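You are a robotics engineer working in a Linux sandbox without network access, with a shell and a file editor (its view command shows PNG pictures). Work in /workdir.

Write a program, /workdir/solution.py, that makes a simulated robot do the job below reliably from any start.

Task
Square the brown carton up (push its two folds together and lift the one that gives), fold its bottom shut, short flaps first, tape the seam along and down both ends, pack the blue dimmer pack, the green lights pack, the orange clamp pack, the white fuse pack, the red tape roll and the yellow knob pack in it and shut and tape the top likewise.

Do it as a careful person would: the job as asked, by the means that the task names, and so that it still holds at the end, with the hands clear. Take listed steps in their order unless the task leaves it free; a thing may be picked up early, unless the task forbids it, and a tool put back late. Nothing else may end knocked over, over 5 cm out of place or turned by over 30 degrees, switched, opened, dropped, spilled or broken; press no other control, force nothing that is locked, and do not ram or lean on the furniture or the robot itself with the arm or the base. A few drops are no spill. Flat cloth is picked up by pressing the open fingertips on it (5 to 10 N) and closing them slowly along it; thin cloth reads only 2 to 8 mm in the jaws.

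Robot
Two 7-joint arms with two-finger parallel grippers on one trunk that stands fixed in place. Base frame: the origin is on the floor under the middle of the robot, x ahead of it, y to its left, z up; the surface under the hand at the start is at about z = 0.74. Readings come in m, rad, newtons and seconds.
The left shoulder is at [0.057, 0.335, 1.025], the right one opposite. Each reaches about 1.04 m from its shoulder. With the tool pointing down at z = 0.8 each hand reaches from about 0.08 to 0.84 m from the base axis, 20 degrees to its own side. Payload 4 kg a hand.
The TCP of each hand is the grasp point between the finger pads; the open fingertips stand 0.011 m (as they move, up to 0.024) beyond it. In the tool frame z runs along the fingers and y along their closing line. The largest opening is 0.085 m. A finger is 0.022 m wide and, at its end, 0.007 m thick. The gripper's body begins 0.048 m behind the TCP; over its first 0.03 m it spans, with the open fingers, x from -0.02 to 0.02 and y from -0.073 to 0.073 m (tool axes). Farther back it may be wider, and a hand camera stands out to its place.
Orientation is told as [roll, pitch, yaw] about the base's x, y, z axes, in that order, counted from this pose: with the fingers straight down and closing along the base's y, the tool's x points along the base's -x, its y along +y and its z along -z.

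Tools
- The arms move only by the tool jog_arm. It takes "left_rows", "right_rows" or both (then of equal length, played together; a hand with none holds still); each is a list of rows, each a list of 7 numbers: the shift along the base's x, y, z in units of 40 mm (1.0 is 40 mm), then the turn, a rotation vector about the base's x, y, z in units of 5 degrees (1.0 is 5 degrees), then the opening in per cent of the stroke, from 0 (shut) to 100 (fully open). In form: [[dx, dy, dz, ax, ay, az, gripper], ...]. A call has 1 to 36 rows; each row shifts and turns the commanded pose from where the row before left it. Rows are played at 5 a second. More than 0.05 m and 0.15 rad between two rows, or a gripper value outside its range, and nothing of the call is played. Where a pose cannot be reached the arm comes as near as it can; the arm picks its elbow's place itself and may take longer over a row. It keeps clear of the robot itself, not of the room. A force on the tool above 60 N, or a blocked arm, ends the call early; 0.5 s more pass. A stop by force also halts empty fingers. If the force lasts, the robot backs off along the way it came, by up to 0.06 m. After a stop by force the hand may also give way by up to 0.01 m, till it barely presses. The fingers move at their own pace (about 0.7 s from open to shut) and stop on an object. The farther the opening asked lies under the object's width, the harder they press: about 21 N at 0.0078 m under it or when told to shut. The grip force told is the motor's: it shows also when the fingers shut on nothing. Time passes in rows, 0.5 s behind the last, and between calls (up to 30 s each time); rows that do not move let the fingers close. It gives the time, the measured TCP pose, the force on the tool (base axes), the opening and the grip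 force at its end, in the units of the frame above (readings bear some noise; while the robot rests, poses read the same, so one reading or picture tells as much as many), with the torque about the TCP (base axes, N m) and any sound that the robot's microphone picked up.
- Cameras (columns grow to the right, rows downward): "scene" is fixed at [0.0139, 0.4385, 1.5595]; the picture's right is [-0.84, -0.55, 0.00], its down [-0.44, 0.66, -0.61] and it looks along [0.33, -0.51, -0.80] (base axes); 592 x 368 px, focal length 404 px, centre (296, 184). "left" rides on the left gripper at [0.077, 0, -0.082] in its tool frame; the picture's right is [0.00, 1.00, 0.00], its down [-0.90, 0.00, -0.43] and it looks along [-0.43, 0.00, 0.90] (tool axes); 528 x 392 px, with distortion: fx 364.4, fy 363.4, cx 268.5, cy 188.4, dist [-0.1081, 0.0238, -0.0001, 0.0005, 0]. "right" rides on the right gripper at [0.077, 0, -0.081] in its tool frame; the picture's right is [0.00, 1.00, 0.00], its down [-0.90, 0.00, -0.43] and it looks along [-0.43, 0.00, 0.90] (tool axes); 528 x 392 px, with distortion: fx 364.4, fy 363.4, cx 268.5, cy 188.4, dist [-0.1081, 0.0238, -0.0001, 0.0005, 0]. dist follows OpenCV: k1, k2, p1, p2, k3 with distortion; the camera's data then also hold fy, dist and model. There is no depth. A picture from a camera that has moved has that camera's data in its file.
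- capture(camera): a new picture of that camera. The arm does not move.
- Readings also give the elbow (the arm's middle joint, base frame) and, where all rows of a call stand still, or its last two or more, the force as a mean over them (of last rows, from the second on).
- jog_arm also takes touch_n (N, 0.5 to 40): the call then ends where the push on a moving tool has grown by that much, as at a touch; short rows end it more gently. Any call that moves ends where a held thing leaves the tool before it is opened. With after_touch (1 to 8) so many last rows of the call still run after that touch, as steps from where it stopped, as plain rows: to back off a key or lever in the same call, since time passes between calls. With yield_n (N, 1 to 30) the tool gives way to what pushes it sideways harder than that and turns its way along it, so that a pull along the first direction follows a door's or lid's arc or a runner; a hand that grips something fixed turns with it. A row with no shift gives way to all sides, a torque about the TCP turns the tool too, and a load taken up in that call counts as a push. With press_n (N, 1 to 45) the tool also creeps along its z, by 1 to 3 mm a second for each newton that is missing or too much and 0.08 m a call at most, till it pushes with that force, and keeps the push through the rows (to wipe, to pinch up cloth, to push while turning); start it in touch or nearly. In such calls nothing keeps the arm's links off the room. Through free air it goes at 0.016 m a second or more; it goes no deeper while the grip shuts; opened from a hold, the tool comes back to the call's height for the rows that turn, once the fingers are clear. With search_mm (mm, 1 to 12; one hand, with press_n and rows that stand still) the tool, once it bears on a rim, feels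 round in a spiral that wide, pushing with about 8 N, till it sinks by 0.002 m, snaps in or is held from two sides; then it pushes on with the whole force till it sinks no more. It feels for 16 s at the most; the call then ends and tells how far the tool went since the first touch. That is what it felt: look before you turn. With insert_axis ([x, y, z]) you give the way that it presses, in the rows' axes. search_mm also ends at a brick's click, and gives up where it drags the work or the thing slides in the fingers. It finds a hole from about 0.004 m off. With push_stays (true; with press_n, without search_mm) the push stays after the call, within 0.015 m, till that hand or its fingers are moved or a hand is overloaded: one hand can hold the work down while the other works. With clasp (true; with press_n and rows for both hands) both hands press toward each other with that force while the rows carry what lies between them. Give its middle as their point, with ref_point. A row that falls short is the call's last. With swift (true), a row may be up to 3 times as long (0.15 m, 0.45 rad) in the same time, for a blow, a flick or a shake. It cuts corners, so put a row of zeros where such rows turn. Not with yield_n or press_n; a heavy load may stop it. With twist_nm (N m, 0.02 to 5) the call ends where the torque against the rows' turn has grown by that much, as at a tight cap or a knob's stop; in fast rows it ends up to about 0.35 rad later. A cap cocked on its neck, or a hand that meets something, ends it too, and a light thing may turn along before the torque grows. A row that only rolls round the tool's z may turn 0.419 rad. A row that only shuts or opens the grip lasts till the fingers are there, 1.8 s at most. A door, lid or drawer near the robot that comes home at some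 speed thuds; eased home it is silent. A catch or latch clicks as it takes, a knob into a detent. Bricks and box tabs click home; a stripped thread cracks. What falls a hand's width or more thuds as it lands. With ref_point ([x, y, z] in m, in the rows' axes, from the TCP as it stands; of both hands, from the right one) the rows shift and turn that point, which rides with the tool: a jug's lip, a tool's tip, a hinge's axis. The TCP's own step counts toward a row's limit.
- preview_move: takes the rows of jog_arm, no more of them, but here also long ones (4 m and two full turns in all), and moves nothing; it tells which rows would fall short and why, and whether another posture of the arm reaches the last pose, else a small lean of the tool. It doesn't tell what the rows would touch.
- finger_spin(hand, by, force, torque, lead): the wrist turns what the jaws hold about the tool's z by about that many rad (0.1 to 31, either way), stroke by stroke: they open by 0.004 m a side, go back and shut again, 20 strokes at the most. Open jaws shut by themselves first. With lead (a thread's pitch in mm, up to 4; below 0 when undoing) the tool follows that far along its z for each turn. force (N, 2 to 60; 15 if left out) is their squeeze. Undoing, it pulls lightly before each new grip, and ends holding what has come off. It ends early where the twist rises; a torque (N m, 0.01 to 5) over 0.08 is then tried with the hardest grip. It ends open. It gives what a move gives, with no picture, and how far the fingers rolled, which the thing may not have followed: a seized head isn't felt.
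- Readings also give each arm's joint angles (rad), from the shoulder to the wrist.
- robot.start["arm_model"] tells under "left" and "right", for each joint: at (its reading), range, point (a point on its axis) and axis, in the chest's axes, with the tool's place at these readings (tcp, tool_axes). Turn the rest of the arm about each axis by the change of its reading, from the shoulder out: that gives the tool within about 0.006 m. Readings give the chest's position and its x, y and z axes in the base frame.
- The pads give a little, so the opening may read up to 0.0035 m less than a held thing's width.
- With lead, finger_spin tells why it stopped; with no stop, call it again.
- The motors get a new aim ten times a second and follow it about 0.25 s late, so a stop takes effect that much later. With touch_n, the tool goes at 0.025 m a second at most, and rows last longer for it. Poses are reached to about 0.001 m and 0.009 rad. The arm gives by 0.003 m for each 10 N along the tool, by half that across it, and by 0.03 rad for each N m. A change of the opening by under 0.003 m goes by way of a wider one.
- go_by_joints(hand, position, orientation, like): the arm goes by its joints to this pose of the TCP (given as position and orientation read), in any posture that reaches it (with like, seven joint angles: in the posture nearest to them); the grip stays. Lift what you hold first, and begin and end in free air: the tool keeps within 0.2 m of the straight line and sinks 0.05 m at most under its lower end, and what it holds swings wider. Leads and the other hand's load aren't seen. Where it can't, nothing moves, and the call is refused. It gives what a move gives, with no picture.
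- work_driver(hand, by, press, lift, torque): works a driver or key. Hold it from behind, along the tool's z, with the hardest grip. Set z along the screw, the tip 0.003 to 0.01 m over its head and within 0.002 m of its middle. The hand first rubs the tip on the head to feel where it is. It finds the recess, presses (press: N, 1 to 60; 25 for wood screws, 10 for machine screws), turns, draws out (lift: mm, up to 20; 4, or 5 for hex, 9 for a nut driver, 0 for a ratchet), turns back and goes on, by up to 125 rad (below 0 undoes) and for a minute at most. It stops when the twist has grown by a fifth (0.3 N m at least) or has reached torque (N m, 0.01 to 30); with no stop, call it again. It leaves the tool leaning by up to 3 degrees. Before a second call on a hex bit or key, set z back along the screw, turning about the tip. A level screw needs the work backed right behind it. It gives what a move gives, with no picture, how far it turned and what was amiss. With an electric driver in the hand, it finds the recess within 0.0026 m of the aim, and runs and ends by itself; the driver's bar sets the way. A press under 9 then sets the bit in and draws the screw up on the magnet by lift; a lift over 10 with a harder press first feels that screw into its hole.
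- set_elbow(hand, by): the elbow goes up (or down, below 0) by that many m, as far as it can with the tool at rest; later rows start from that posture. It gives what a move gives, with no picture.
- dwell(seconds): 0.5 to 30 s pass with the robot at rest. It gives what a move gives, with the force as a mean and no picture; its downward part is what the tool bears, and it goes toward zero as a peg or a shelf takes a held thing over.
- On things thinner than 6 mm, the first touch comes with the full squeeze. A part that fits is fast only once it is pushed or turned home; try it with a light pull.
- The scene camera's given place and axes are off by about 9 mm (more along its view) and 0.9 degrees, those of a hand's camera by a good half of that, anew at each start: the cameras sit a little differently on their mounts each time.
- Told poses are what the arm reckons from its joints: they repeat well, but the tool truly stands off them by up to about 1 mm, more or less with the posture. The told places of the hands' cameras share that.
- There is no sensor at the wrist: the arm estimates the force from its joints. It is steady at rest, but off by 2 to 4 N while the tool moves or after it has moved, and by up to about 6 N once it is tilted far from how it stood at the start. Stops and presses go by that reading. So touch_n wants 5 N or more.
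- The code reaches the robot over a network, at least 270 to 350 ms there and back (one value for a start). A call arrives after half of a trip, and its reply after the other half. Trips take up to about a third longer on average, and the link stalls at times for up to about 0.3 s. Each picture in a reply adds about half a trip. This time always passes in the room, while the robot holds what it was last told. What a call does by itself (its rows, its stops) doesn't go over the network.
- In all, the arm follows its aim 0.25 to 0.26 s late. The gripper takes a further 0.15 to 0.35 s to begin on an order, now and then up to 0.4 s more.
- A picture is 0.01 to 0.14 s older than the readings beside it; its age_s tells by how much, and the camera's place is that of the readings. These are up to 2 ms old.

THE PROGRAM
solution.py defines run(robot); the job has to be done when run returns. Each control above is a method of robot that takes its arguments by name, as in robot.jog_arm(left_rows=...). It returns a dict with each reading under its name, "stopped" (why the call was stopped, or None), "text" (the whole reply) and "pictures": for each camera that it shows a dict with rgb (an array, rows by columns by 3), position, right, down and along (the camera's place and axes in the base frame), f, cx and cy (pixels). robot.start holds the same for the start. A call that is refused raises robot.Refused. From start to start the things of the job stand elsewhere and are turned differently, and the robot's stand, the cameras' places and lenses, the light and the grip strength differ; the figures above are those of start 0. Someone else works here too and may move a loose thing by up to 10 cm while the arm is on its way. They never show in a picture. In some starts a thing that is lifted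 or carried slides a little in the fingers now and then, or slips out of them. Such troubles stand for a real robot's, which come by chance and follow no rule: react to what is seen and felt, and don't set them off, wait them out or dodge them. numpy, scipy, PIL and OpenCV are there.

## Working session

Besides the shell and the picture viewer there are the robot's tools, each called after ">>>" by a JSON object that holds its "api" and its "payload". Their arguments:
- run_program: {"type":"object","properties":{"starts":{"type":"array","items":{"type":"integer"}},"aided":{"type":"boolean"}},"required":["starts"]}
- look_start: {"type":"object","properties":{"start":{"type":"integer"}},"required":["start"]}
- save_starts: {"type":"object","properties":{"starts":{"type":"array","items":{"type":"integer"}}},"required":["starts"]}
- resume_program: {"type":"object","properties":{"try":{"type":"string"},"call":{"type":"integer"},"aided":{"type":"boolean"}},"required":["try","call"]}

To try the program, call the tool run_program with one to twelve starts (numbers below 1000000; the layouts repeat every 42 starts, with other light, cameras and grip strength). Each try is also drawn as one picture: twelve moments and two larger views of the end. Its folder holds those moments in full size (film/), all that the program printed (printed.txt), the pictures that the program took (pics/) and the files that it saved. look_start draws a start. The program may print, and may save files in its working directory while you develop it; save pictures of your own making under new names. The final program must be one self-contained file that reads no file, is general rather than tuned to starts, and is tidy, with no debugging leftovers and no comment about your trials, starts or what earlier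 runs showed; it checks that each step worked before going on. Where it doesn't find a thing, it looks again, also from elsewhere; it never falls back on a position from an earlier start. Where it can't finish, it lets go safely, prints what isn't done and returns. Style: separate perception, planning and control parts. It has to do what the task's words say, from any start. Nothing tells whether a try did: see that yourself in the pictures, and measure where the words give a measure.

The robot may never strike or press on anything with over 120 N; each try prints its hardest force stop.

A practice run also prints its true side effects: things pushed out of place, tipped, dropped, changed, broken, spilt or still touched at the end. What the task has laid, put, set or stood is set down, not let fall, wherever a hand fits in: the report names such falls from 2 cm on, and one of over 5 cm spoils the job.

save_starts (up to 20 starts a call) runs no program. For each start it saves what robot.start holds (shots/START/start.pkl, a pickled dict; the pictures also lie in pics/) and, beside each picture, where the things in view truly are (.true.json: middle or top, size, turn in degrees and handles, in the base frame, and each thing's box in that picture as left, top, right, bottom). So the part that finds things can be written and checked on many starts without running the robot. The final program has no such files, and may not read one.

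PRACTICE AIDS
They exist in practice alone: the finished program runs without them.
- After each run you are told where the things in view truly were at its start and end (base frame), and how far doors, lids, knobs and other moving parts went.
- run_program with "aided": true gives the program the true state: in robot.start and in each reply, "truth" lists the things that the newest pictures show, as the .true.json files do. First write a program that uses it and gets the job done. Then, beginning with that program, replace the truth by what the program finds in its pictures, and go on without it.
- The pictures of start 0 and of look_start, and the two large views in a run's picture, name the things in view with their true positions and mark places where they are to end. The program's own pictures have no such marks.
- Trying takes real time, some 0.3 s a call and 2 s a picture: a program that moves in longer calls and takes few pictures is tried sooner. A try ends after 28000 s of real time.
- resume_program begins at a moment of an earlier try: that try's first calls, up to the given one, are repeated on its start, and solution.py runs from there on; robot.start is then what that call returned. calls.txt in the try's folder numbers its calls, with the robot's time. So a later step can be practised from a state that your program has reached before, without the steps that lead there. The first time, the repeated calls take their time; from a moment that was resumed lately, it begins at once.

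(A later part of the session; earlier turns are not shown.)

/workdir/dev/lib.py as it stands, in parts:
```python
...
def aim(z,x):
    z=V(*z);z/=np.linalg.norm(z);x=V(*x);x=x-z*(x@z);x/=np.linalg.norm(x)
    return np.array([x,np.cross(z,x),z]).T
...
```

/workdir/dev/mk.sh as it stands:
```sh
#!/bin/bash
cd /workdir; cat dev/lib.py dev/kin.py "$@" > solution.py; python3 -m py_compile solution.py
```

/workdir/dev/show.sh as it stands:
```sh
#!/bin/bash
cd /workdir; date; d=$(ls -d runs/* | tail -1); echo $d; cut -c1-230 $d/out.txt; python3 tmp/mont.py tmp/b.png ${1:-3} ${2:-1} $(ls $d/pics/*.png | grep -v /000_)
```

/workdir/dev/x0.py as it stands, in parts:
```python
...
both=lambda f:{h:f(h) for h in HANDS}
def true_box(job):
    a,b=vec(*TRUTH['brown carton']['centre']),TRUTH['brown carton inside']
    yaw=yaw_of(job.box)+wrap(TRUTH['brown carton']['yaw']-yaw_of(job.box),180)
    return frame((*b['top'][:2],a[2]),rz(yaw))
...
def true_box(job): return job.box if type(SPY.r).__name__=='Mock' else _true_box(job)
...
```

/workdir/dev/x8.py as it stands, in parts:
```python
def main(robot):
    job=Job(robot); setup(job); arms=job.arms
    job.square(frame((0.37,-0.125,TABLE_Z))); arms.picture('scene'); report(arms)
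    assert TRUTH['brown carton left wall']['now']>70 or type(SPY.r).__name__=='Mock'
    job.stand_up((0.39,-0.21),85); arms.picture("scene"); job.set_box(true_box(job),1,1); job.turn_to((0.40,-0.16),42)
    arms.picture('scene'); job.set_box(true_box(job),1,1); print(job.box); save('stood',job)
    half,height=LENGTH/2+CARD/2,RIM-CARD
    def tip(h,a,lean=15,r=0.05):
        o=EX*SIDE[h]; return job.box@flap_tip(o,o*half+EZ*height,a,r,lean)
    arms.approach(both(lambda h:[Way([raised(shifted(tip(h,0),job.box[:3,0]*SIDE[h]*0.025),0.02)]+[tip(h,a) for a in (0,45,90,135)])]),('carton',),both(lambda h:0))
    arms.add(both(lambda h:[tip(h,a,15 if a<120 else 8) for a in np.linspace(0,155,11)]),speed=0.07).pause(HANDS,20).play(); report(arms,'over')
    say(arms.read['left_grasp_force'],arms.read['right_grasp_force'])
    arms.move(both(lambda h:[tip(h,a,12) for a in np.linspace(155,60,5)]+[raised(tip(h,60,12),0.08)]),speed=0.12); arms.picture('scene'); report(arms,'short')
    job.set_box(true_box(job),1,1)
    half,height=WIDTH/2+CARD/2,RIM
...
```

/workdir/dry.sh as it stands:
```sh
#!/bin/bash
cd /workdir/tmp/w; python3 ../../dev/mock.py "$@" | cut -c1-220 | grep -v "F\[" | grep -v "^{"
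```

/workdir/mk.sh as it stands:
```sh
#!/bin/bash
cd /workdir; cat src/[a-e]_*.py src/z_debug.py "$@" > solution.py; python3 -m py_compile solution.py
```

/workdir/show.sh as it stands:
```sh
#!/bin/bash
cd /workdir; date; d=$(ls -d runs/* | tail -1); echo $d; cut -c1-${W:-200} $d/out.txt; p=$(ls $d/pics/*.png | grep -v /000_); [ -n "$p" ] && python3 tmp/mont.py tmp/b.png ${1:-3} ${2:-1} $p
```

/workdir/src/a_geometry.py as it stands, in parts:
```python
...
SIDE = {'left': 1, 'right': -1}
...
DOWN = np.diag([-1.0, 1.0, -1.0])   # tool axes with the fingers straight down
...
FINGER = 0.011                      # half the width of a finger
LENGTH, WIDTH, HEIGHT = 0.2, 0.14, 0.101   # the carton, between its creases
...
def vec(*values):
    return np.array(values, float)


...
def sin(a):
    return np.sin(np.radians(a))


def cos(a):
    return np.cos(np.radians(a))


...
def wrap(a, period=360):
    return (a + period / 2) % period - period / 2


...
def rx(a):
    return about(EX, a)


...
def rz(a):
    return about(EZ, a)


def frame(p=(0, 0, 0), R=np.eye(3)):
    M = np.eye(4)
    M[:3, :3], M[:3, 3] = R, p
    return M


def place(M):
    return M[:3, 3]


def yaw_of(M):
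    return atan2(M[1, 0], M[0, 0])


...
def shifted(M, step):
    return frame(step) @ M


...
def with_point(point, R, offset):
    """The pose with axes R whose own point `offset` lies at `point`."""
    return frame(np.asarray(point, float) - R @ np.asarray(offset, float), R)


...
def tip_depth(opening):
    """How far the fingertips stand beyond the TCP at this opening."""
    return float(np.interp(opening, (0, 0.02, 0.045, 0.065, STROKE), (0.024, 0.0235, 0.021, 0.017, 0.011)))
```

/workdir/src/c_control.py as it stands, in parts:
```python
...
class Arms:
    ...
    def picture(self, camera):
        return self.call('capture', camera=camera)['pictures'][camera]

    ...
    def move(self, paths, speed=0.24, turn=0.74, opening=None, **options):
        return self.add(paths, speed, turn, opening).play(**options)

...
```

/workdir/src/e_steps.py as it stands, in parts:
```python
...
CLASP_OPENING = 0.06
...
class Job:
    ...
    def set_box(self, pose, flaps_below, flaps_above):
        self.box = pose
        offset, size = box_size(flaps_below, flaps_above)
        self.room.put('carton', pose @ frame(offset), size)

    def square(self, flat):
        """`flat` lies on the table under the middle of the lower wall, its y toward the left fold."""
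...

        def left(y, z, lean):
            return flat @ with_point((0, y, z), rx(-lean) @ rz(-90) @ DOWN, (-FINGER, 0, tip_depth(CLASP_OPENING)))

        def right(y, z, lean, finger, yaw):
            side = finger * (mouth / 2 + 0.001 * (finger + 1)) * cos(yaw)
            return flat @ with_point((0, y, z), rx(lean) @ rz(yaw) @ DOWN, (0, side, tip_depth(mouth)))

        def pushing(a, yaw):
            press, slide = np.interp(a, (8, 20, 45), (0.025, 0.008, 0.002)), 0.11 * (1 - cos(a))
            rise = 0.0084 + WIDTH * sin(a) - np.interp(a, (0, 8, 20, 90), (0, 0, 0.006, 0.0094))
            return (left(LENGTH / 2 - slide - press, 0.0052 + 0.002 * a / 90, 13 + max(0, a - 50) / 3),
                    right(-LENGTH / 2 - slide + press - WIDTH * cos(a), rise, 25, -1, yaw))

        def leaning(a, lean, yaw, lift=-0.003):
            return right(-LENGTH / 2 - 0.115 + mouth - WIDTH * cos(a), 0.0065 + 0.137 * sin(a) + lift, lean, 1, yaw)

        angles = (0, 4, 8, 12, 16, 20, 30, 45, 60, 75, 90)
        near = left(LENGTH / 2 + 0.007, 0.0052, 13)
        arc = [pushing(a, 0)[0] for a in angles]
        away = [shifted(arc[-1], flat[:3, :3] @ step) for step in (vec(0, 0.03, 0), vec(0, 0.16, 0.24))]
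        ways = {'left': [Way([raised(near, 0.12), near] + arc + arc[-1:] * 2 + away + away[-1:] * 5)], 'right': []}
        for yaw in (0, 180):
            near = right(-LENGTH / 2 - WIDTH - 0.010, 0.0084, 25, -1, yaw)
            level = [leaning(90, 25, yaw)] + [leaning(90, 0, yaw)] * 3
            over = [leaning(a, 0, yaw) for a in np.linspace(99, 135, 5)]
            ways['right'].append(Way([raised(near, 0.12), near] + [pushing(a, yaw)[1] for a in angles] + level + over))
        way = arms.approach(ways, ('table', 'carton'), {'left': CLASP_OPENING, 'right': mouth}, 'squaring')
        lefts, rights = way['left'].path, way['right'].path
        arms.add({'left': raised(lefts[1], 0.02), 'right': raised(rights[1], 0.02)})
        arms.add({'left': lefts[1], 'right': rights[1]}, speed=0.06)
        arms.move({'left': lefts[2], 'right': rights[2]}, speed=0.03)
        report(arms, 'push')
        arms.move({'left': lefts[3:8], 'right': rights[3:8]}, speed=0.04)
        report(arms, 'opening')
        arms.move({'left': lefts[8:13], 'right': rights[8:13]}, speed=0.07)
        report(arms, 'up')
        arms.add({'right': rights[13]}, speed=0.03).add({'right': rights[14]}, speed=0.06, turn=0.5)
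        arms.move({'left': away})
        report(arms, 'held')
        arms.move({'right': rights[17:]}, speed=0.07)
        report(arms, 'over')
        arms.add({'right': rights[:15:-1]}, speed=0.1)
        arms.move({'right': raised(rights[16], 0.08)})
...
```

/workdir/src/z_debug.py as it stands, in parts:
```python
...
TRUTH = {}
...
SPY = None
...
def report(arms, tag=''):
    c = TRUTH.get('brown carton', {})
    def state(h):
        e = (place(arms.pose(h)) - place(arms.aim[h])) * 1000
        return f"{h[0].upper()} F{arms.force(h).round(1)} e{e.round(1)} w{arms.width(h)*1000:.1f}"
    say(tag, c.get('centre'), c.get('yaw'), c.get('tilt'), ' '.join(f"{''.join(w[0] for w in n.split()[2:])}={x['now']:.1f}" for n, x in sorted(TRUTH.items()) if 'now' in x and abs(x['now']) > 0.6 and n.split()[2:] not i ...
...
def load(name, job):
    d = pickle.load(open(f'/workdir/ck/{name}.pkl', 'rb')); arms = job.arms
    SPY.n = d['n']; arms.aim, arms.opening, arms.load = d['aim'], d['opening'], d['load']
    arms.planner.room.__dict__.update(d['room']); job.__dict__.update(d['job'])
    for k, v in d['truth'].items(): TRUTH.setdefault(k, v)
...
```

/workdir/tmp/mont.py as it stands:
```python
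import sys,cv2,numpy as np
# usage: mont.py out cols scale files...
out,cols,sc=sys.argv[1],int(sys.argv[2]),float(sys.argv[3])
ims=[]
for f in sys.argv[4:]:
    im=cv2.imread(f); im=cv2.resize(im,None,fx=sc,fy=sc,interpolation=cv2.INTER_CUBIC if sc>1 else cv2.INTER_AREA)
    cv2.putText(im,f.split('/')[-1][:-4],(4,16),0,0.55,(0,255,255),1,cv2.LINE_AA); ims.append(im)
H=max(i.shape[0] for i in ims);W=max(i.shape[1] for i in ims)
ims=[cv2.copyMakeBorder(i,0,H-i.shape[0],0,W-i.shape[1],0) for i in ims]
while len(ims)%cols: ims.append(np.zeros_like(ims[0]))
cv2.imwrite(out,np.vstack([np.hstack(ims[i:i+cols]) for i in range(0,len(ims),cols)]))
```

View /workdir/tmp/b.png

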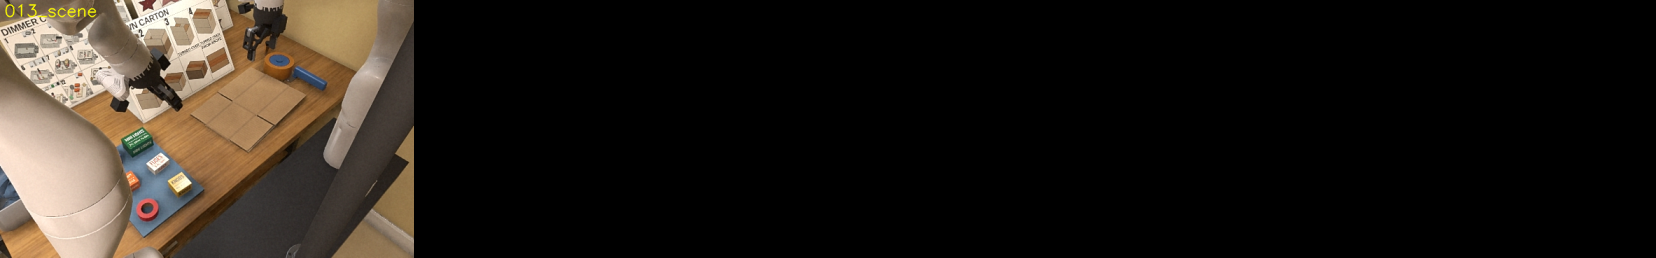

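```bash
cd /workdir; grep -v "plan " runs/024_start19/out.txt | head -8 | cut -c1-200; for r in 0{05,06,07,08,09,10,11,12}_*; do :; done; ls runs | head -40 | tr '\n' ' '; cat dev/e2.py | head -50
```

```text
[4 13s] push [0.372, -0.126, 0.742] -89.0 0 lw=2.8 L F[ 0.7 35.4 10.7] e[ 1.5 22.7 -0.4] w61.9 R F[ -2.8 -33.3  -1.1] e[  5.6 -19.9   1.3] w51.1
[5 16s] opening [0.371, -0.131, 0.742] -90.0 0 lw=19.9 L F[ 1.6 12.3  2.8] e[ 0.4  8.4 -0.2] w60.5 R F[ -0.2 -10.2   0.8] e[ 1.  -5.1  0.5] w47.3
  [6] TEXT ['stopped in row 5 (left hand): the held thing left the tool; the commanded pose is now the measured one']
[7 20s] up [0.37, -0.237, 0.746] -90.0 2 lw=95.5 L F[0.6 6.  6. ] e[0.9 2.5 3.2] w60.5 R F[-2.2 -2.   5.3] e[-0.3 -0.   1.8] w46.8
[8 24s] held [0.37, -0.237, 0.742] -90.0 0 lw=88.4 L F[ 0.8 -0.6 -1. ] e[-0.6 -0.7 -0.3] w59.5 R F[-2.3 -0.8  7.2] e[-0.4  0.7  3.6] w46.3
  [9] TEXT ['stopped in row 9 (right hand): the held thing left the tool; the commanded pose is now the measured one']
[10 28s] over [0.371, -0.245, 0.742] -90.0 0 lw=135.0 L F[ 1.7 -0.7 -2.1] e[-0.6 -0.7 -0.3] w59.5 R F[-2.4 -5.9 16.6] e[ 0.8 -1.9  5.4] w45.6
  [11] TEXT ['stopped in row 4 (right hand): the held thing left the tool; the commanded pose is now the measured one']
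002_start1 005_start19 006_start19 007_start19 008_start19 009_start19 010_start19 011_start19 012_start19 013_start19 014_start19 015_start19 016_start0 016_start19 017_start0 017_start19 018_start0 019_start19 020_start19 021_start19 022_start19 023_start19 024_start19 025_start19 026_start19 027_start19 028_start19 029_start19 030_start19 031_start19 032_start19 033_start19 034_start1 034_start10 034_start12 034_start2 034_start3 034_start35 034_start4 034_start5 def main(robot):
    b=Bot2(robot)
    X=0.37
    # fingertip support function, left hand, on free table
    for g,tipz,hw in ((100,0.011,0.0495),(0,0.024,0.007)):
        for ax,a in (('x',0),('x',-20),('x',-40),('y',15),('y',35)):
            R=(rx(a) if ax=='x' else ry(a))@R0
            pts=np.array([[sx*0.011,sy*hw,tipz] for sx in (-1,1) for sy in (-1,1)])
            low=(pts@R.T)[:,2].min()
            b.move(left=T([0.33,0.33,0.74-low+0.02],R),gl=g)
            b.move(left=T([0.33,0.33,0.74-low-0.005],R),v=0.03)
            M=b.pose('left'); print(g,ax,a,'corner z',((pts@M[:3,:3].T)[:,2].min()+M[2,3]).round(4),b.F('left'),b.last['left_width'])
            b.shift('left',[0,0,0.04])
    b.shift('left',[0,0,0.12],gl=100)
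    RL=lambda a: rx(-a)@rz(-90)@R0
    RR=lambda a: rx(a)@R0
    lo=(-0.011,0,0.011)
    ro=(0,-0.0425,0.011)
    YL=-0.025
    def ang(): return b.truth['brown carton left wall']['now']
    b.ready('left',[at([X,YL+0.005,0.90],RL(6),lo),at([X,YL+0.005,0.7435],RL(6),lo),at([X,YL+0.005,0.75],RL(30),lo)])
    b.ready('right',[at([X,-0.375,0.88],RR(25),ro),at([X,-0.375,0.7485],RR(25),ro),at([X,-0.2,0.88],RR(35),ro)])
    zl,zr=0.7425,0.747
    b.move(left=at([X,YL+0.003,zl],RL(6),lo),right=at([X,-0.37,zr],RR(25),ro),v=0.1)
    b.cap('scene')
    def rep(t): b.carton(t+str((b.pose('left')@[*lo,1])[1:3])+str((b.pose('right')@[*ro,1])[1:3]))
    for d in (10,13,16):
        d*=0.001
        b.move(left=at([X,YL-d,zl],RL(6),lo),right=at([X,-0.365+d,zr],RR(25),ro),v=0.02);rep('push')
    for a in (4,8,12,16,20,30,45,60,75,90,100,110):
        t=np.radians(a); d=np.interp(a,[8,20,45],[0.016,0.005,0.002]); e=max(0,a-40)*0.5
        b.move(left=at([X,YL-d,zl+0.022*(np.sin(np.radians(6+e))-0.1)],RL(6+e),lo),right=at([X,-0.225+d-0.14*np.cos(t),zr-0.005+0.14*np.sin(t)],RR(25+a*0.1),ro),v=0.03);rep(f'a{a}')
        if a==20 and ang()<10: return
        if a in (45,90): b.cap('scene')
    b.cap('right');b.cap('scene')
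    for i in range(4):
        b.shift('right',[0,-0.03,0.0],v=0.05);b.carton('back')
    b.cap('scene')
    for i in range(2):
        b.call('dwell',seconds=3);b.carton()
```

```bash
cd /workdir; grep -h "corner z" runs/*/printed.txt runs/*/out.txt | head -24 | cut -c1-150; for r in runs/0{05,06,07,08,09,10,11,12,13,14,15,16,17,18,19,20,21,22,23,24}_*; do f=$r/out.txt; [ -f $f ] || f=$r/printed.txt; echo "$r: $(grep -m1 -E 'opening|a20' $f | cut -c1-210)"; done
```

```text
100 x 0 corner z 0.7397 [ 0.2  0.4 13.2] 0.0857
100 x -20 corner z 0.7374 [0.7 1.9 6.4] 0.0859
100 x -40 corner z 0.736 [1.8 0.4 0.9] 0.0859
100 y 15 corner z 0.7395 [ 0.9 -0.5 14.8] 0.0857
100 y 35 corner z 0.7399 [ 1.2  0.9 14. ] 0.0857
0 x 0 corner z 0.7399 [ 0.5 -0.6 14.7] 0.0
0 x -20 corner z 0.7387 [ 0.6 -0.4 11.8] 0.0
0 x -40 corner z 0.7382 [-2.   1.3 10.9] 0.0
0 y 15 corner z 0.7397 [ 0.8 -0.9 14.5] 0.0
0 y 35 corner z 0.7398 [ 0.6 -0.1 14.3] 0.0
runs/005_start19: 
runs/006_start19: 
runs/007_start19: [11] a20 left p [ 0.3742 -0.0051  0.7895] err [0. 0. 0.] [0. 0. 0.] F [ 0.3 -0.3 -1.3] M [ 0.08 -0.02  0.04] w 0.0852 0.0 el [0.41 0.27 1.25]
runs/008_start19: [15] a20 left p [ 0.3697 -0.0088  0.7532] err [-0.3  0.2 -0.3] [-0.  -0.1 -0.3] F [ 1.8 -2.  -1.7] M [ 0.39  0.21 -0.02] w 0.0852 0.1 el [0.16 0.02 1.3 ]
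runs/009_start19: [15] a20 [0.371, -0.118, 0.755] -90.0 7  FL [2.1 8.5 0.9] FR [-0.3 -8.9  0.9]
runs/010_start19: 
runs/011_start19: 
runs/012_start19: [48] a20[-0.0262  0.7423][-0.3565  0.7913] [0.371, -0.126, 0.743] -90.0 1 lw=19.2 FL [1.1 6.  1.1] FR [-1.7 -6.2 -1. ]
runs/013_start19: [14] a20[-0.0309  0.7423][-0.3627  0.79  ] [0.372, -0.131, 0.744] -90.0 1 lw=16.9 FL [0.5 8.4 2.8] FR [-1.6 -5.9 -0.3]
runs/014_start19: [12] a20[-0.0318  0.7424][-0.3632  0.7902] [0.371, -0.132, 0.744] -90.0 1 lw=16.8 FL [2.4 6.7 0.9] FR [-1.5 -8.3 -0.4]
runs/015_start19: 
runs/016_start0: 
runs/016_start19: 
runs/017_start0: 
runs/017_start19: 
runs/018_start0: 
runs/019_start19: 
runs/020_start19: 
runs/021_start19:     return self.add(paths, speed, turn, opening).play(**options)
runs/022_start19: 
runs/023_start19: 
runs/024_start19: [5 16s] opening [0.371, -0.131, 0.742] -90.0 0 lw=19.9 L F[ 1.6 12.3  2.8] e[ 0.4  8.4 -0.2] w60.5 R F[ -0.2 -10.2   0.8] e[ 1.  -5.1  0.5] w47.3
```

```bash
cd /workdir; python3 - <<'E'
s=open('src/e_steps.py').read()
s=s.replace("""        def left(y, z, lean):
            return flat @ with_point((0, y, z), rx(-lean) @ rz(-90) @ DOWN, (-FINGER, 0, tip_depth(CLASP_OPENING)))
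""","""        def left(y, lean):
            return flat @ with_point((0, y, 2 * FINGER * sin(lean)), rx(-lean) @ rz(-90) @ DOWN,
                                     (-FINGER, 0, tip_depth(CLASP_OPENING)))
""")
s=s.replace("rise = 0.0084 + WIDTH * sin(a) - np.interp(a, (0, 8, 20, 90), (0, 0, 0.006, 0.0094))","rise = WIDTH * sin(a) + np.interp(a, (0, 8, 20, 90), (0.004, 0.003, 0.001, -0.001))")
s=s.replace("left(LENGTH / 2 - slide - press, 0.0052 + 0.002 * a / 90, 13 + max(0, a - 50) / 3)","left(LENGTH / 2 - slide - press, np.interp(a, (20, 50, 90), (5, 13, 26)))")
s=s.replace("left(LENGTH / 2 + 0.007, 0.0052, 13)","left(LENGTH / 2 + 0.007, 5)")
s=s.replace("right(-LENGTH / 2 - WIDTH - 0.010, 0.0084, 25, -1, yaw)","right(-LENGTH / 2 - WIDTH - 0.010, 0.004, 25, -1, yaw)")
s=s.replace("""        arms.move({'left': lefts[3:8], 'right': rights[3:8]}, speed=0.04)
        report(arms, 'opening')
""","""        for i in range(3, 8):
            arms.move({'left': lefts[i], 'right': rights[i]}, speed=0.04)
            report(arms, 'opening')
""")
open('src/e_steps.py','w').write(s)
E
./mk.sh dev/x0.py dev/x8.py; ./dry.sh 19 | grep -v TEXT | head -3
```

```text
===== 19
[0 0s]   plan 0.2s cost 1.3 [('l', '1.0', 0, 4, None), ('r', '0.3', 1, 4, None)]
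[12 32s]   plan 1.6s cost 7.1 [('l', '1.8', 1, 0, [-0.1, 0.8, -1.1, 2.3, -0.5, -0.4, -1.5]), ('r', '5.3', 1, 1, [-1.4, 0.4, -0.8, 1.9, -0.6, 1.3, -0.5])]
```

>>> {"api": "run_program", "payload": {"starts": [61], "aided": true}}

```text
start 61: the program ran to its end; ended at 23 s after 9 calls; force stops 1, the hardest at 71 N; side effects: carton left is still touched; carton right is still touched; picture: runs/038_start61/film.png
truly, at the start (base frame, m): brown carton middle [0.37, -0.125, 0.742], turned -90.0 degrees; blue dimmer pack middle [0.49, 0.192, 0.771], turned -88.0 degrees; brown carton inside top [0.325, -0.125, 0.813], turned -90.0 degrees; green lights pack middle [0.49, 0.086, 0.771], turned -92.0 degrees; orange clamp pack middle [0.39, 0.192, 0.766], turned -93.0 degrees; white fuse pack middle [0.39, 0.086, 0.762], turned -86.0 degrees; red tape roll middle [0.292, 0.192, 0.76], turned -90.0 degrees; yellow knob pack middle [0.292, 0.086, 0.765], turned -94.0 degrees; carton leaflet middle [0.66, -0.195, 0.873], turned -90.0 degrees; brown carton front top flap middle [0.456, -0.125, 0.742], turned to 0.0 degrees (shut 90.0, open 0.0); brown carton left top flap middle [0.452, -0.095, 0.748], turned to 0.0 degrees (shut 90.0, open 0.0); brown carton back top flap middle [0.456, -0.265, 0.751], turned to 0.0 degrees (shut 90.0, open 0.0); brown carton left wall middle [0.37, -0.095, 0.748], turned to 2.0 degrees (shut 90.0, open 0.0); brown carton back wall middle [0.37, -0.265, 0.751], turned to 178.0 degrees (shut 90.0, open 0.0); goods board middle [0.39, 0.14, 0.745], turned -90.0 degrees; brown carton left bottom flap middle [0.288, -0.095, 0.748], turned to 0.0 degrees (shut 90.0, open 0.0)
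truly, at the end (base frame, m): brown carton middle [0.376, -0.174, 0.795], turned -90.0 degrees; blue dimmer pack middle [0.49, 0.192, 0.771], turned -88.0 degrees; brown carton inside top [0.331, -0.136, 0.856], turned -90.0 degrees; green lights pack middle [0.49, 0.086, 0.771], turned -92.0 degrees; orange clamp pack middle [0.39, 0.192, 0.766], turned -93.0 degrees; white fuse pack middle [0.39, 0.086, 0.762], turned -86.0 degrees; red tape roll middle [0.292, 0.192, 0.76], turned -90.0 degrees; yellow knob pack middle [0.292, 0.086, 0.765], turned -94.0 degrees; brown carton right wall middle [0.377, -0.316, 0.889], turned to 2.0 degrees (shut 90.0, open 0.0); brown carton back wall middle [0.377, -0.287, 0.878], turned to 178.0 degrees (shut 90.0, open 0.0); brown carton left wall middle [0.375, -0.146, 0.784], turned to 2.0 degrees (shut 90.0, open 0.0); brown carton right top flap middle [0.459, -0.316, 0.889], turned to -0.0 degrees (shut 90.0, open 0.0); brown carton back bottom flap middle [0.29, -0.288, 0.878], turned to 0.0 degrees (shut 90.0, open 0.0); brown carton back top flap middle [0.463, -0.287, 0.878], turned to 0.0 degrees (shut 90.0, open 0.0); brown carton left top flap middle [0.458, -0.145, 0.784], turned to 0.0 degrees (shut 90.0, open 0.0); brown carton left bottom flap middle [0.293, -0.146, 0.784], turned to 0.0 degrees (shut 90.0, open 0.0)
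truly, parts that move: brown carton front top flap turns from 90 (shut) to 0 (open) degrees: 0 at the start, 0 to 0.1 on the way, 0.1 at the end; brown carton left top flap turns from 90 (shut) to 0 (open) degrees: 0 at the start, 0 to 0 on the way, 0 at the end; brown carton back top flap turns from 90 (shut) to 0 (open) degrees: 0 at the start, 0 to 0 on the way, 0 at the end; brown carton left wall turns from 90 (shut) to 0 (open) degrees: 2 at the start, 2 to 2 on the way, 2 at the end; brown carton back wall turns from 90 (shut) to 0 (open) degrees: 178 at the start, 178 to 178 on the way, 178 at the end; brown carton left bottom flap turns from 90 (shut) to 0 (open) degrees: 0 at the start, 0 to 0 on the way, 0 at the end; brown carton back bottom flap turns from 90 (shut) to 0 (open) degrees: 0 at the start, 0 to 0 on the way, 0 at the end; brown carton front bottom flap turns from 90 (shut) to 0 (open) degrees: 0 at the start, 0 to 0 on the way, 0 at the end
```

```bash
cd /workdir; W=200 ./show.sh 4 0.7 | grep -v "plan " | tail -60
```

```text
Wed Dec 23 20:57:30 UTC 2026
runs/038_start61
[2 12s] push [0.373, -0.128, 0.742] -89.0 0 lw=2.0 L F[-1.4 36.6 11.1] e[ 1.2 21.4  0.5] w61.6 R F[  0.2 -31.4  -0.1] e[  9.3 -23.8  -2.2] w85.5
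[3 13s] opening [0.373, -0.128, 0.745] -89.0 2 lw=2.0 L F[-1.2 36.5 10.1] e[ 1.4 21.3  0.4] w61.6 R F[  1.3 -30.4  -0.3] e[  8.9 -23.6  -2.4] w85.5
[4 14s] opening [0.374, -0.128, 0.748] -89.0 4 lw=2.0 L F[-1.5 37.1 11.5] e[ 1.8 22.   0.3] w61.6 R F[  0.4 -32.9   1.1] e[ 10.  -23.8  -2. ] w85.5
[5 16s] opening [0.373, -0.128, 0.751] -89.0 5 lw=2.0 L F[-0.5 31.5  9. ] e[ 2.  18.1  0.2] w61.6 R F[  1.9 -30.4   2.8] e[  5.9 -17.6   0.2] w85.5
[6 17s] opening [0.372, -0.128, 0.753] -90.0 7 lw=2.0 L F[ 0.8 24.9  7.1] e[ 1.8 14.3  0.3] w60.8 R F[ -0.1 -21.6   0.7] e[  4. -12.   0.] w85.5
[7 19s] opening [0.372, -0.13, 0.756] -90.0 8 lw=2.0 L F[ 0.2 17.6  7.9] e[1.7 8.8 1.8] w52.8 R F[  1.8 -14.    2.4] e[ 3.  -8.5 -0.5] w85.5
  [8] TEXT ['stopped in row 7 (left hand): the held thing left the tool; the commanded pose is now the measured one']
  [9] TEXT ['stopped in row 5 (left hand): the force on the tool passed its limit at 71 N (the readings are from after the stop); the commanded pose is now the mea']
Traceback (most recent call last):
  File "solution.py", line 734, in run
    try: main(SPY)
         ~~~~^^^^^
  File "solution.py", line 792, in main
    job.square(frame((0.37,-0.125,TABLE_Z))); arms.picture('scene'); report(arms)
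    ~~~~~~~~~~^^^^^^^^^^^^^^^^^^^^^^^^^^^^^^
  File "solution.py", line 596, in square
    arms.move({'left': lefts[8:13], 'right': rights[8:13]}, speed=0.07)
    ~~~~~~~~~^^^^^^^^^^^^^^^^^^^^^^^^^^^^^^^^^^^^^^^^^^^^^^^^^^^^^^^^^^
  File "solution.py", line 468, in move
    return self.add(paths, speed, turn, opening).play(**options)
           ~~~~~~~~~~~~~~~~~~~~~~~~~~~~~~~~~~~~~~~~~~^^^^^^^^^^^
  File "solution.py", line 459, in play
    raise Trouble('an arm was stopped: ' + stop)
<run_path>.Trouble: an arm was stopped: stopped in row 5 (left hand): the force on the tool passed its limit at 71 N (the readings are from after the stop); the commanded pose is now the measured one
```

View /workdir/tmp/b.png

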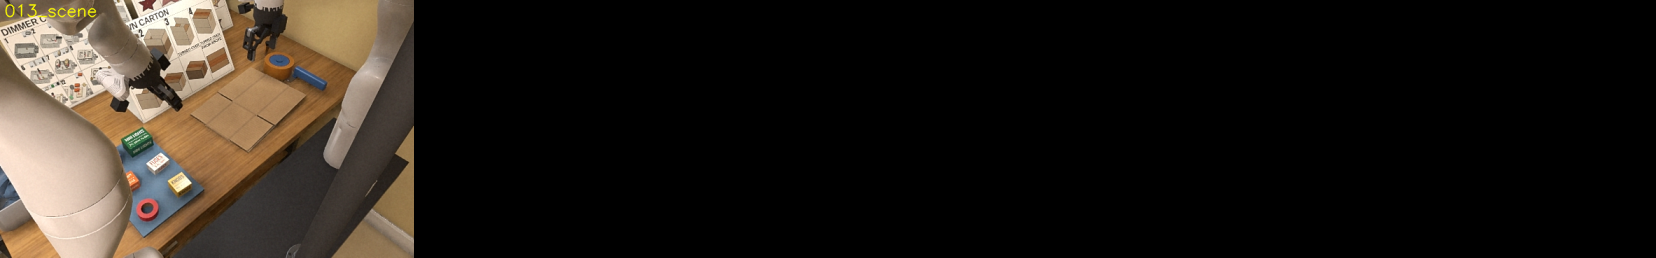

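```bash
cd /workdir; python3 - <<'E'
s=open('src/e_steps.py').read()
s=s.replace("np.interp(a, (0, 8, 20, 90), (0.004, 0.003, 0.001, -0.001))","np.interp(a, (0, 8, 20, 90), (0.0087, 0.0087, 0.0024, -0.001))")
s=s.replace("np.interp(a, (20, 50, 90), (5, 13, 26))","np.interp(a, (20, 50, 90), (9, 13, 26))")
s=s.replace("left(LENGTH / 2 + 0.007, 5)","left(LENGTH / 2 + 0.007, 9)")
s=s.replace("right(-LENGTH / 2 - WIDTH - 0.010, 0.004, 25, -1, yaw)","right(-LENGTH / 2 - WIDTH - 0.010, 0.0087, 25, -1, yaw)")
s=s.replace("""        arms.move({'left': lefts[8:13]""","""        assert TRUTH['brown carton left wall']['now'] > 12 or type(SPY.r).__name__ == 'Mock'
        arms.move({'left': lefts[8:13]""")
open('src/e_steps.py','w').write(s)
E
sed -i 's/\[ -n "$p" \] && python3/rm -f tmp\/b.png; [ -n "$p" ] \&\& python3/' show.sh
./mk.sh dev/x0.py dev/x8.py; ./dry.sh 19 | grep -v TEXT | head -3
```

```text
===== 19
[0 0s]   plan 0.2s cost 1.3 [('l', '1.0', 0, 4, None), ('r', '0.3', 1, 4, None)]
[12 32s]   plan 1.6s cost 7.1 [('l', '1.8', 1, 0, [-0.1, 0.8, -1.1, 2.3, -0.5, -0.4, -1.5]), ('r', '5.3', 1, 1, [-1.4, 0.4, -0.8, 1.9, -0.6, 1.3, -0.5])]
```

>>> {"api": "run_program", "payload": {"starts": [61], "aided": true}}

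```text
start 61: the program ran to its end; ended at 107 s after 39 calls; force stops 0; side effects: none; picture: runs/039_start61/film.png
truly, at the start (base frame, m): brown carton middle [0.37, -0.125, 0.742], turned -90.0 degrees; blue dimmer pack middle [0.49, 0.192, 0.771], turned -88.0 degrees; brown carton inside top [0.325, -0.125, 0.813], turned -90.0 degrees; green lights pack middle [0.49, 0.086, 0.771], turned -92.0 degrees; orange clamp pack middle [0.39, 0.192, 0.766], turned -93.0 degrees; white fuse pack middle [0.39, 0.086, 0.762], turned -86.0 degrees; red tape roll middle [0.292, 0.192, 0.76], turned -90.0 degrees; yellow knob pack middle [0.292, 0.086, 0.765], turned -94.0 degrees; carton leaflet middle [0.66, -0.195, 0.873], turned -90.0 degrees; brown carton front top flap middle [0.456, -0.125, 0.742], turned to 0.0 degrees (shut 90.0, open 0.0); brown carton left top flap middle [0.452, -0.095, 0.748], turned to 0.0 degrees (shut 90.0, open 0.0); brown carton back top flap middle [0.456, -0.265, 0.751], turned to 0.0 degrees (shut 90.0, open 0.0); brown carton left wall middle [0.37, -0.095, 0.748], turned to 2.0 degrees (shut 90.0, open 0.0); brown carton back wall middle [0.37, -0.265, 0.751], turned to 178.0 degrees (shut 90.0, open 0.0); goods board middle [0.39, 0.14, 0.745], turned -90.0 degrees; brown carton left bottom flap middle [0.288, -0.095, 0.748], turned to 0.0 degrees (shut 90.0, open 0.0)
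truly, at the end (base frame, m): brown carton middle [0.342, -0.138, 0.861], turned -138.0 degrees; blue dimmer pack middle [0.49, 0.192, 0.771], turned -88.0 degrees; brown carton inside top [0.39, -0.192, 0.906], turned -138.0 degrees; green lights pack middle [0.49, 0.086, 0.771], turned -92.0 degrees; orange clamp pack middle [0.39, 0.192, 0.766], turned -93.0 degrees; white fuse pack middle [0.39, 0.086, 0.762], turned -86.0 degrees; red tape roll middle [0.292, 0.192, 0.76], turned -90.0 degrees; yellow knob pack middle [0.292, 0.086, 0.765], turned -94.0 degrees; brown carton back bottom flap middle [0.436, -0.249, 0.948], turned to -1.5 degrees (shut 90.0, open 0.0); brown carton left bottom flap middle [0.437, -0.148, 0.913], turned to 81.8 degrees (shut 90.0, open 0.0); brown carton front bottom flap middle [0.342, -0.138, 0.948], turned to -1.3 degrees (shut 90.0, open 0.0); brown carton right bottom flap middle [0.34, -0.239, 0.902], turned to 100.0 degrees (shut 90.0, open 0.0); brown carton right wall middle [0.313, -0.262, 0.861], turned to 87.8 degrees (shut 90.0, open 0.0); brown carton left wall middle [0.464, -0.125, 0.861], turned to 87.8 degrees (shut 90.0, open 0.0); brown carton back wall middle [0.435, -0.248, 0.861], turned to 92.2 degrees (shut 90.0, open 0.0); brown carton right top flap middle [0.313, -0.262, 0.779], turned to -0.0 degrees (shut 90.0, open 0.0)
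truly, parts that move: brown carton front top flap turns from 90 (shut) to 0 (open) degrees: 0 at the start, 0 to 0.5 on the way, 0.5 at the end; brown carton left top flap turns from 90 (shut) to 0 (open) degrees: 0 at the start, 0 to 0 on the way, 0 at the end; brown carton back top flap turns from 90 (shut) to 0 (open) degrees: 0 at the start, 0 to 0.4 on the way, 0.4 at the end; brown carton left wall turns from 90 (shut) to 0 (open) degrees: 2 at the start, 2 to 135 on the way, 87.8 at the end; brown carton back wall turns from 90 (shut) to 0 (open) degrees: 178 at the start, 45 to 178 on the way, 92.2 at the end; brown carton left bottom flap turns from 90 (shut) to 0 (open) degrees: 0 at the start, 0 to 138.6 on the way, 81.8 at the end; brown carton back bottom flap turns from 90 (shut) to 0 (open) degrees: 0 at the start, -4.8 to 0 on the way, -1.5 at the end; brown carton front bottom flap turns from 90 (shut) to 0 (open) degrees: 0 at the start, -2 to 0.1 on the way, -1.3 at the end
```

```bash
cd /workdir; W=190 ./show.sh 4 0.7 | grep -v "plan " | tail -60
```

```text
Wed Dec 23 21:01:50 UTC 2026
runs/039_start61
[2 12s] push [0.373, -0.128, 0.742] -89.0 0 lw=2.2 L F[-1.3 37.1 12.7] e[ 1.6 20.9  0.2] w62.4 R F[ -0.2 -32.    1. ] e[  9.6 -24.1  -2.7] w85.5
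[3 13s] opening [0.373, -0.128, 0.742] -89.0 0 lw=6.8 L F[-1.3 37.1 11.1] e[ 1.7 21.   0.3] w62.0 R F[  0.2 -30.9   1.9] e[  9.6 -23.4  -1.2] w85.5
[4 14s] opening [0.373, -0.128, 0.742] -89.0 0 lw=11.7 L F[-1.6 38.  11.5] e[ 1.7 21.8  0.3] w62.0 R F[  0.2 -33.2   3.4] e[  9.5 -22.2   0.9] w85.5
[5 16s] opening [0.372, -0.129, 0.742] -89.0 0 lw=14.9 L F[-0.4 30.9  8.8] e[ 1.7 17.3  0.3] w61.2 R F[  1.3 -26.6   3.5] e[  5.8 -15.9   1.6] w85.5
[6 17s] opening [0.372, -0.13, 0.742] -90.0 0 lw=17.7 L F[-0.6 24.1  9.7] e[ 1.8 12.7  0.4] w61.2 R F[  1.3 -16.5   1.9] e[  3.7 -10.2   1.2] w85.5
[7 19s] opening [0.371, -0.132, 0.742] -90.0 0 lw=20.1 L F[-0.3 15.4  6.3] e[1.3 7.1 0.4] w60.8 R F[  1.7 -10.1   2.4] e[ 2.4 -6.5  0.1] w85.5
  [8] TEXT ['stopped in row 1 (left hand): the held thing left the tool; the commanded pose is now the measured one']
[9 24s] up [0.372, -0.239, 0.746] -91.0 3 lw=96.2 L F[-0.3  4.8  4.3] e[0.6 0.8 0.5] w59.5 R F[ 1.8 -2.1  3.2] e[0.9 0.7 1.3] w86.4
[10 28s] held [0.373, -0.241, 0.742] -90.0 0 lw=92.5 L F[ 0.8  0.  -0.4] e[-0.1 -0.5 -0.2] w60.1 R F[ 1.6 -0.6  6.8] e[0.8 2.6 2.1] w85.5
[11 31s] over [0.373, -0.239, 0.743] -90.0 1 lw=135.0 L F[ 0.2 -0.5 -0.7] e[-0.1 -0.6 -0.2] w60.1 R F[ 0.8 -2.9  9.5] e[0.  1.2 3.4] w86.4
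[12 34s] free [0.373, -0.24, 0.742] -90.0 0 lw=79.6 L F[-0.6  0.   0. ] e[ 0.  -0.5 -0.3] w60.1 R F[ 0.3  0.3 -0.5] e[-0.3  2.2 -0.8] w85.2
[13 34s]  [0.373, -0.24, 0.742] -90.0 0 lw=79.4 L F[-0.6  0.   0. ] e[ 0.  -0.5 -0.3] w60.1 R F[ 0.3  0.3 -0.5] e[-0.3  2.2 -0.8] w85.2
[20 58s] clasped [0.373, -0.226, 0.742] -88.0 0 lw=81.4 L F[-1.4 11.5  1.6] e[-2.3  5.  -1.1] w61.2 R F[ 2.8 -8.9  1.6] e[ 1.9 -6.8 -0.4] w61.6
[21 65s] set down [0.319, -0.201, 0.861] -95.0 90 lw=88.0 L F[ 0.  16.8  5.7] e[2.6 5.7 1.3] w62.0 R F[  1.8 -14.    5.4] e[ 0.7 -5.3  1.6] w62.0
  [22] TEXT ['stopped in row 3 (right hand): the held thing left the tool; the commanded pose is now the measured one']
[23 68s] let go [0.318, -0.201, 0.861] -95.0 90 lw=87.6 L F[-1.4 -2.   1.1] e[ 0.1 -0.6  1.5] w60.1 R F[ 2.2 -1.9 -2.2] e[ 0.1 -0.5 -0.5] w60.5
[26 75s] pinched [0.317, -0.201, 0.861] -95.0 90 lw=86.3 L F[0.7 1.1 0.3] e[-1.2 -0.5  0.6] w3.6 R F[ 2.8 -2.  -0.9] e[-0.  -0.3 -0.7] w60.5
[28 76s] lifted [0.315, -0.201, 0.891] -95.0 93 fbf=-2.0 lw=83.3 L F[ 1.7 -0.5  0.1] e[-1.2 -0.9  0.7] w3.6 R F[ 2.3 -2.3 -1. ] e[-0.  -0.3 -0.7] w60.5
[29 80s] turned [0.351, -0.105, 0.892] -138.0 92 fbf=-2.0 lw=81.3 L F[ 0.6 -0.8 -1.6] e[-0.5 -0.9  0.8] w3.6 R F[ 1.7 -0.9 -1. ] e[-0.1 -0.2 -0.7] w60.5
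[30 81s] down [0.351, -0.107, 0.861] -138.0 90 lw=81.1 L F[0.  1.6 0.6] e[-1.6 -0.9  0.7] w3.6 R F[ 1.7 -0.4 -1.8] e[-0.  -0.3 -0.7] w60.5
[31 84s] free [0.351, -0.107, 0.861] -138.0 90 lw=81.1 L F[ 1.7 -0.3  0. ] e[-0.7 -0.6  0.8] w40.0 R F[ 2.3 -0.5 -0.8] e[-0.  -0.3 -0.7] w60.5
[[ 0.7431 -0.6691  0.      0.388 ]
 [ 0.6691  0.7431  0.     -0.208 ]
 [ 0.      0.      1.      0.861 ]
 [ 0.      0.      0.      1.    ]]
[32 84s] CHECKPOINT stood 32
[37 103s] over [0.337, -0.136, 0.866] -138.0 92 bbf=-4.8 fbf=-1.3 lbf=138.6 lw=91.8 rbf=168.9 L F[-1.5 -1.   3.5] e[-3.3 -2.5  0.4] w0.0 R F[4.1 3.3 6.8] e[2.1 1.1 2.1] w0.0
[37 103s] 18.4 13.4
[39 106s] short [0.342, -0.138, 0.861] -138.0 90 bbf=-1.5 fbf=-1.3 lbf=81.8 lw=87.8 rbf=100.0 L F[ 1.1  0.7 -0.3] e[-1.4 -1.1  1.1] w0.0 R F[ 1.6 -0.6 -0.6] e[-0.2  0.2 -0.3] w0.0
      0 left span 0.47-0.51 cost 0.0 arm 0.123 hand 0.184@(3, 8) own 0.266 margin 0.33@(0, 0) jump 0.10 miss 0.004 n 41/4
      0 right span 0.48-0.56 cost 0.0 arm 0.124 hand 0.164@(0, 5) own 0.236 margin 0.32@(3, 0) jump 0.11 miss 0.002 n 59/4
Traceback (most recent call last):
  File "solution.py", line 735, in run
    try: main(SPY)
         ~~~~^^^^^
  File "solution.py", line 808, in main
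    arms.approach(both(lambda h:[Way([raised(shifted(tip(h,0),job.box[:3,1]*SIDE[h]*0.025),0.02)]+[tip(h,a) for a in (0,45,90)])]),('carton',),both(lambda h:0))
    ~~~~~~~~~~~~~^^^^^^^^^^^^^^^^^^^^^^^^^^^^^^^^^^^^^^^^^^^^^^^^^^^^^^^^^^^^^^^^^^^^^^^^^^^^^^^^^^^^^^^^^^^^^^^^^^^^^^^^^^^^^^^^^^^^^^^^^^^^^^^^^^^^^^^^^^^^^^^
  File "solution.py", line 498, in approach
    raise Trouble('no arm posture for ' + what)
<run_path>.Trouble: no arm posture for a move
```

```bash
cd /workdir; cat >> dev/x0.py <<'E'
def _true_box(job):
    c=TRUTH['brown carton']; yaw=yaw_of(job.box)+wrap(c['yaw']-yaw_of(job.box),180); R=rz(yaw)
    near=[t for n,t in TRUTH.items() if n in ('brown carton left wall','brown carton right wall','brown carton back wall')]
    t=max(near,key=lambda t:t['at']); lw=180-t['now'] if 'back' in t['name'] else t['now']
    F=vec(*c['centre']); n=R[:,1]*np.sign((place(job.box)-F)@R[:,1])
    return frame(F+n*(0.00175+0.07*sin(lw))-R[:,0]*0.07*cos(lw),R)
def park(job):
    arms=job.arms; arms.move(both(lambda h:shifted(arms.aim[h],(0,0.1*SIDE[h],0.05))))
E
python3 - <<'E'
s=open('/workdir/dev/x8.py').read()
a=s.index("    job.square("); b=s.index("    half,height=LENGTH")
s=s[:a]+"    load('stood',job); arms.picture('scene'); job.set_box(true_box(job),1,1); print(job.box)\n"+s[b:]
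s=s.replace("    job.set_box(true_box(job),1,1)\n    half","    job.set_box(true_box(job),1,1); park(job)\n    half")
open('/workdir/dev/x9.py','w').write(s)
E
./mk.sh dev/x0.py dev/x9.py
```

```text
(no output)
```

>>> {"api": "resume_program", "payload": {"try": "039_start61", "call": 32, "aided": true}}

```text
start 61: the program ran to its end; ended at 166 s after 35 calls; force stops 0; side effects: carton back bottom is still touched; carton front bottom is still touched; ct gun is still touched; picture: runs/040_start61/film.png
truly, at the start (base frame, m): brown carton middle [0.37, -0.125, 0.742], turned -90.0 degrees; blue dimmer pack middle [0.49, 0.192, 0.771], turned -88.0 degrees; brown carton inside top [0.325, -0.125, 0.813], turned -90.0 degrees; green lights pack middle [0.49, 0.086, 0.771], turned -92.0 degrees; orange clamp pack middle [0.39, 0.192, 0.766], turned -93.0 degrees; white fuse pack middle [0.39, 0.086, 0.762], turned -86.0 degrees; red tape roll middle [0.292, 0.192, 0.76], turned -90.0 degrees; yellow knob pack middle [0.292, 0.086, 0.765], turned -94.0 degrees; carton leaflet middle [0.66, -0.195, 0.873], turned -90.0 degrees; brown carton front top flap middle [0.456, -0.125, 0.742], turned to 0.0 degrees (shut 90.0, open 0.0); brown carton left top flap middle [0.452, -0.095, 0.748], turned to 0.0 degrees (shut 90.0, open 0.0); brown carton back top flap middle [0.456, -0.265, 0.751], turned to 0.0 degrees (shut 90.0, open 0.0); brown carton left wall middle [0.37, -0.095, 0.748], turned to 2.0 degrees (shut 90.0, open 0.0); brown carton back wall middle [0.37, -0.265, 0.751], turned to 178.0 degrees (shut 90.0, open 0.0); goods board middle [0.39, 0.14, 0.745], turned -90.0 degrees; brown carton left bottom flap middle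 [0.288, -0.095, 0.748], turned to 0.0 degrees (shut 90.0, open 0.0)
truly, at the end (base frame, m): brown carton middle [0.351, -0.112, 0.861], turned -138.0 degrees; blue dimmer pack middle [0.49, 0.192, 0.771], turned -88.0 degrees; brown carton inside top [0.399, -0.166, 0.906], turned -138.0 degrees; green lights pack middle [0.49, 0.086, 0.771], turned -92.0 degrees; orange clamp pack middle [0.39, 0.192, 0.766], turned -93.0 degrees; white fuse pack middle [0.39, 0.086, 0.762], turned -86.0 degrees; red tape roll middle [0.292, 0.192, 0.76], turned -90.0 degrees; yellow knob pack middle [0.292, 0.086, 0.765], turned -94.0 degrees; brown carton right bottom flap middle [0.348, -0.213, 0.905], turned to 95.4 degrees (shut 90.0, open 0.0); brown carton back bottom flap middle [0.418, -0.197, 0.913], turned to 88.5 degrees (shut 90.0, open 0.0); brown carton front bottom flap middle [0.375, -0.139, 0.912], turned to 90.3 degrees (shut 90.0, open 0.0); blue tape gun middle [0.413, -0.525, 1.005], turned 0.0 degrees; brown carton right wall middle [0.32, -0.236, 0.861], turned to 87.2 degrees (shut 90.0, open 0.0); brown carton back wall middle [0.442, -0.224, 0.861], turned to 92.8 degrees (shut 90.0, open 0.0); brown carton left bottom flap middle [0.445, -0.123, 0.908], turned to 90.6 degrees (shut 90.0, open 0.0); brown carton left wall middle [0.473, -0.1, 0.861], turned to 87.2 degrees (shut 90.0, open 0.0)
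truly, parts that move: brown carton front top flap turns from 90 (shut) to 0 (open) degrees: 0 at the start, -2.2 to 0.8 on the way, -0.7 at the end; brown carton left top flap turns from 90 (shut) to 0 (open) degrees: 0 at the start, 0 to 0 on the way, 0 at the end; brown carton back top flap turns from 90 (shut) to 0 (open) degrees: 0 at the start, 0 to 3.8 on the way, 1.7 at the end; brown carton left wall turns from 90 (shut) to 0 (open) degrees: 2 at the start, 2 to 135 on the way, 87.2 at the end; brown carton back wall turns from 90 (shut) to 0 (open) degrees: 178 at the start, 45 to 178 on the way, 92.8 at the end; brown carton left bottom flap turns from 90 (shut) to 0 (open) degrees: 0 at the start, 0 to 145 on the way, 90.6 at the end; brown carton back bottom flap turns from 90 (shut) to 0 (open) degrees: 0 at the start, -1.5 to 90.5 on the way, 88.5 at the end; brown carton front bottom flap turns from 90 (shut) to 0 (open) degrees: 0 at the start, -2 to 90.4 on the way, 90.3 at the end
```

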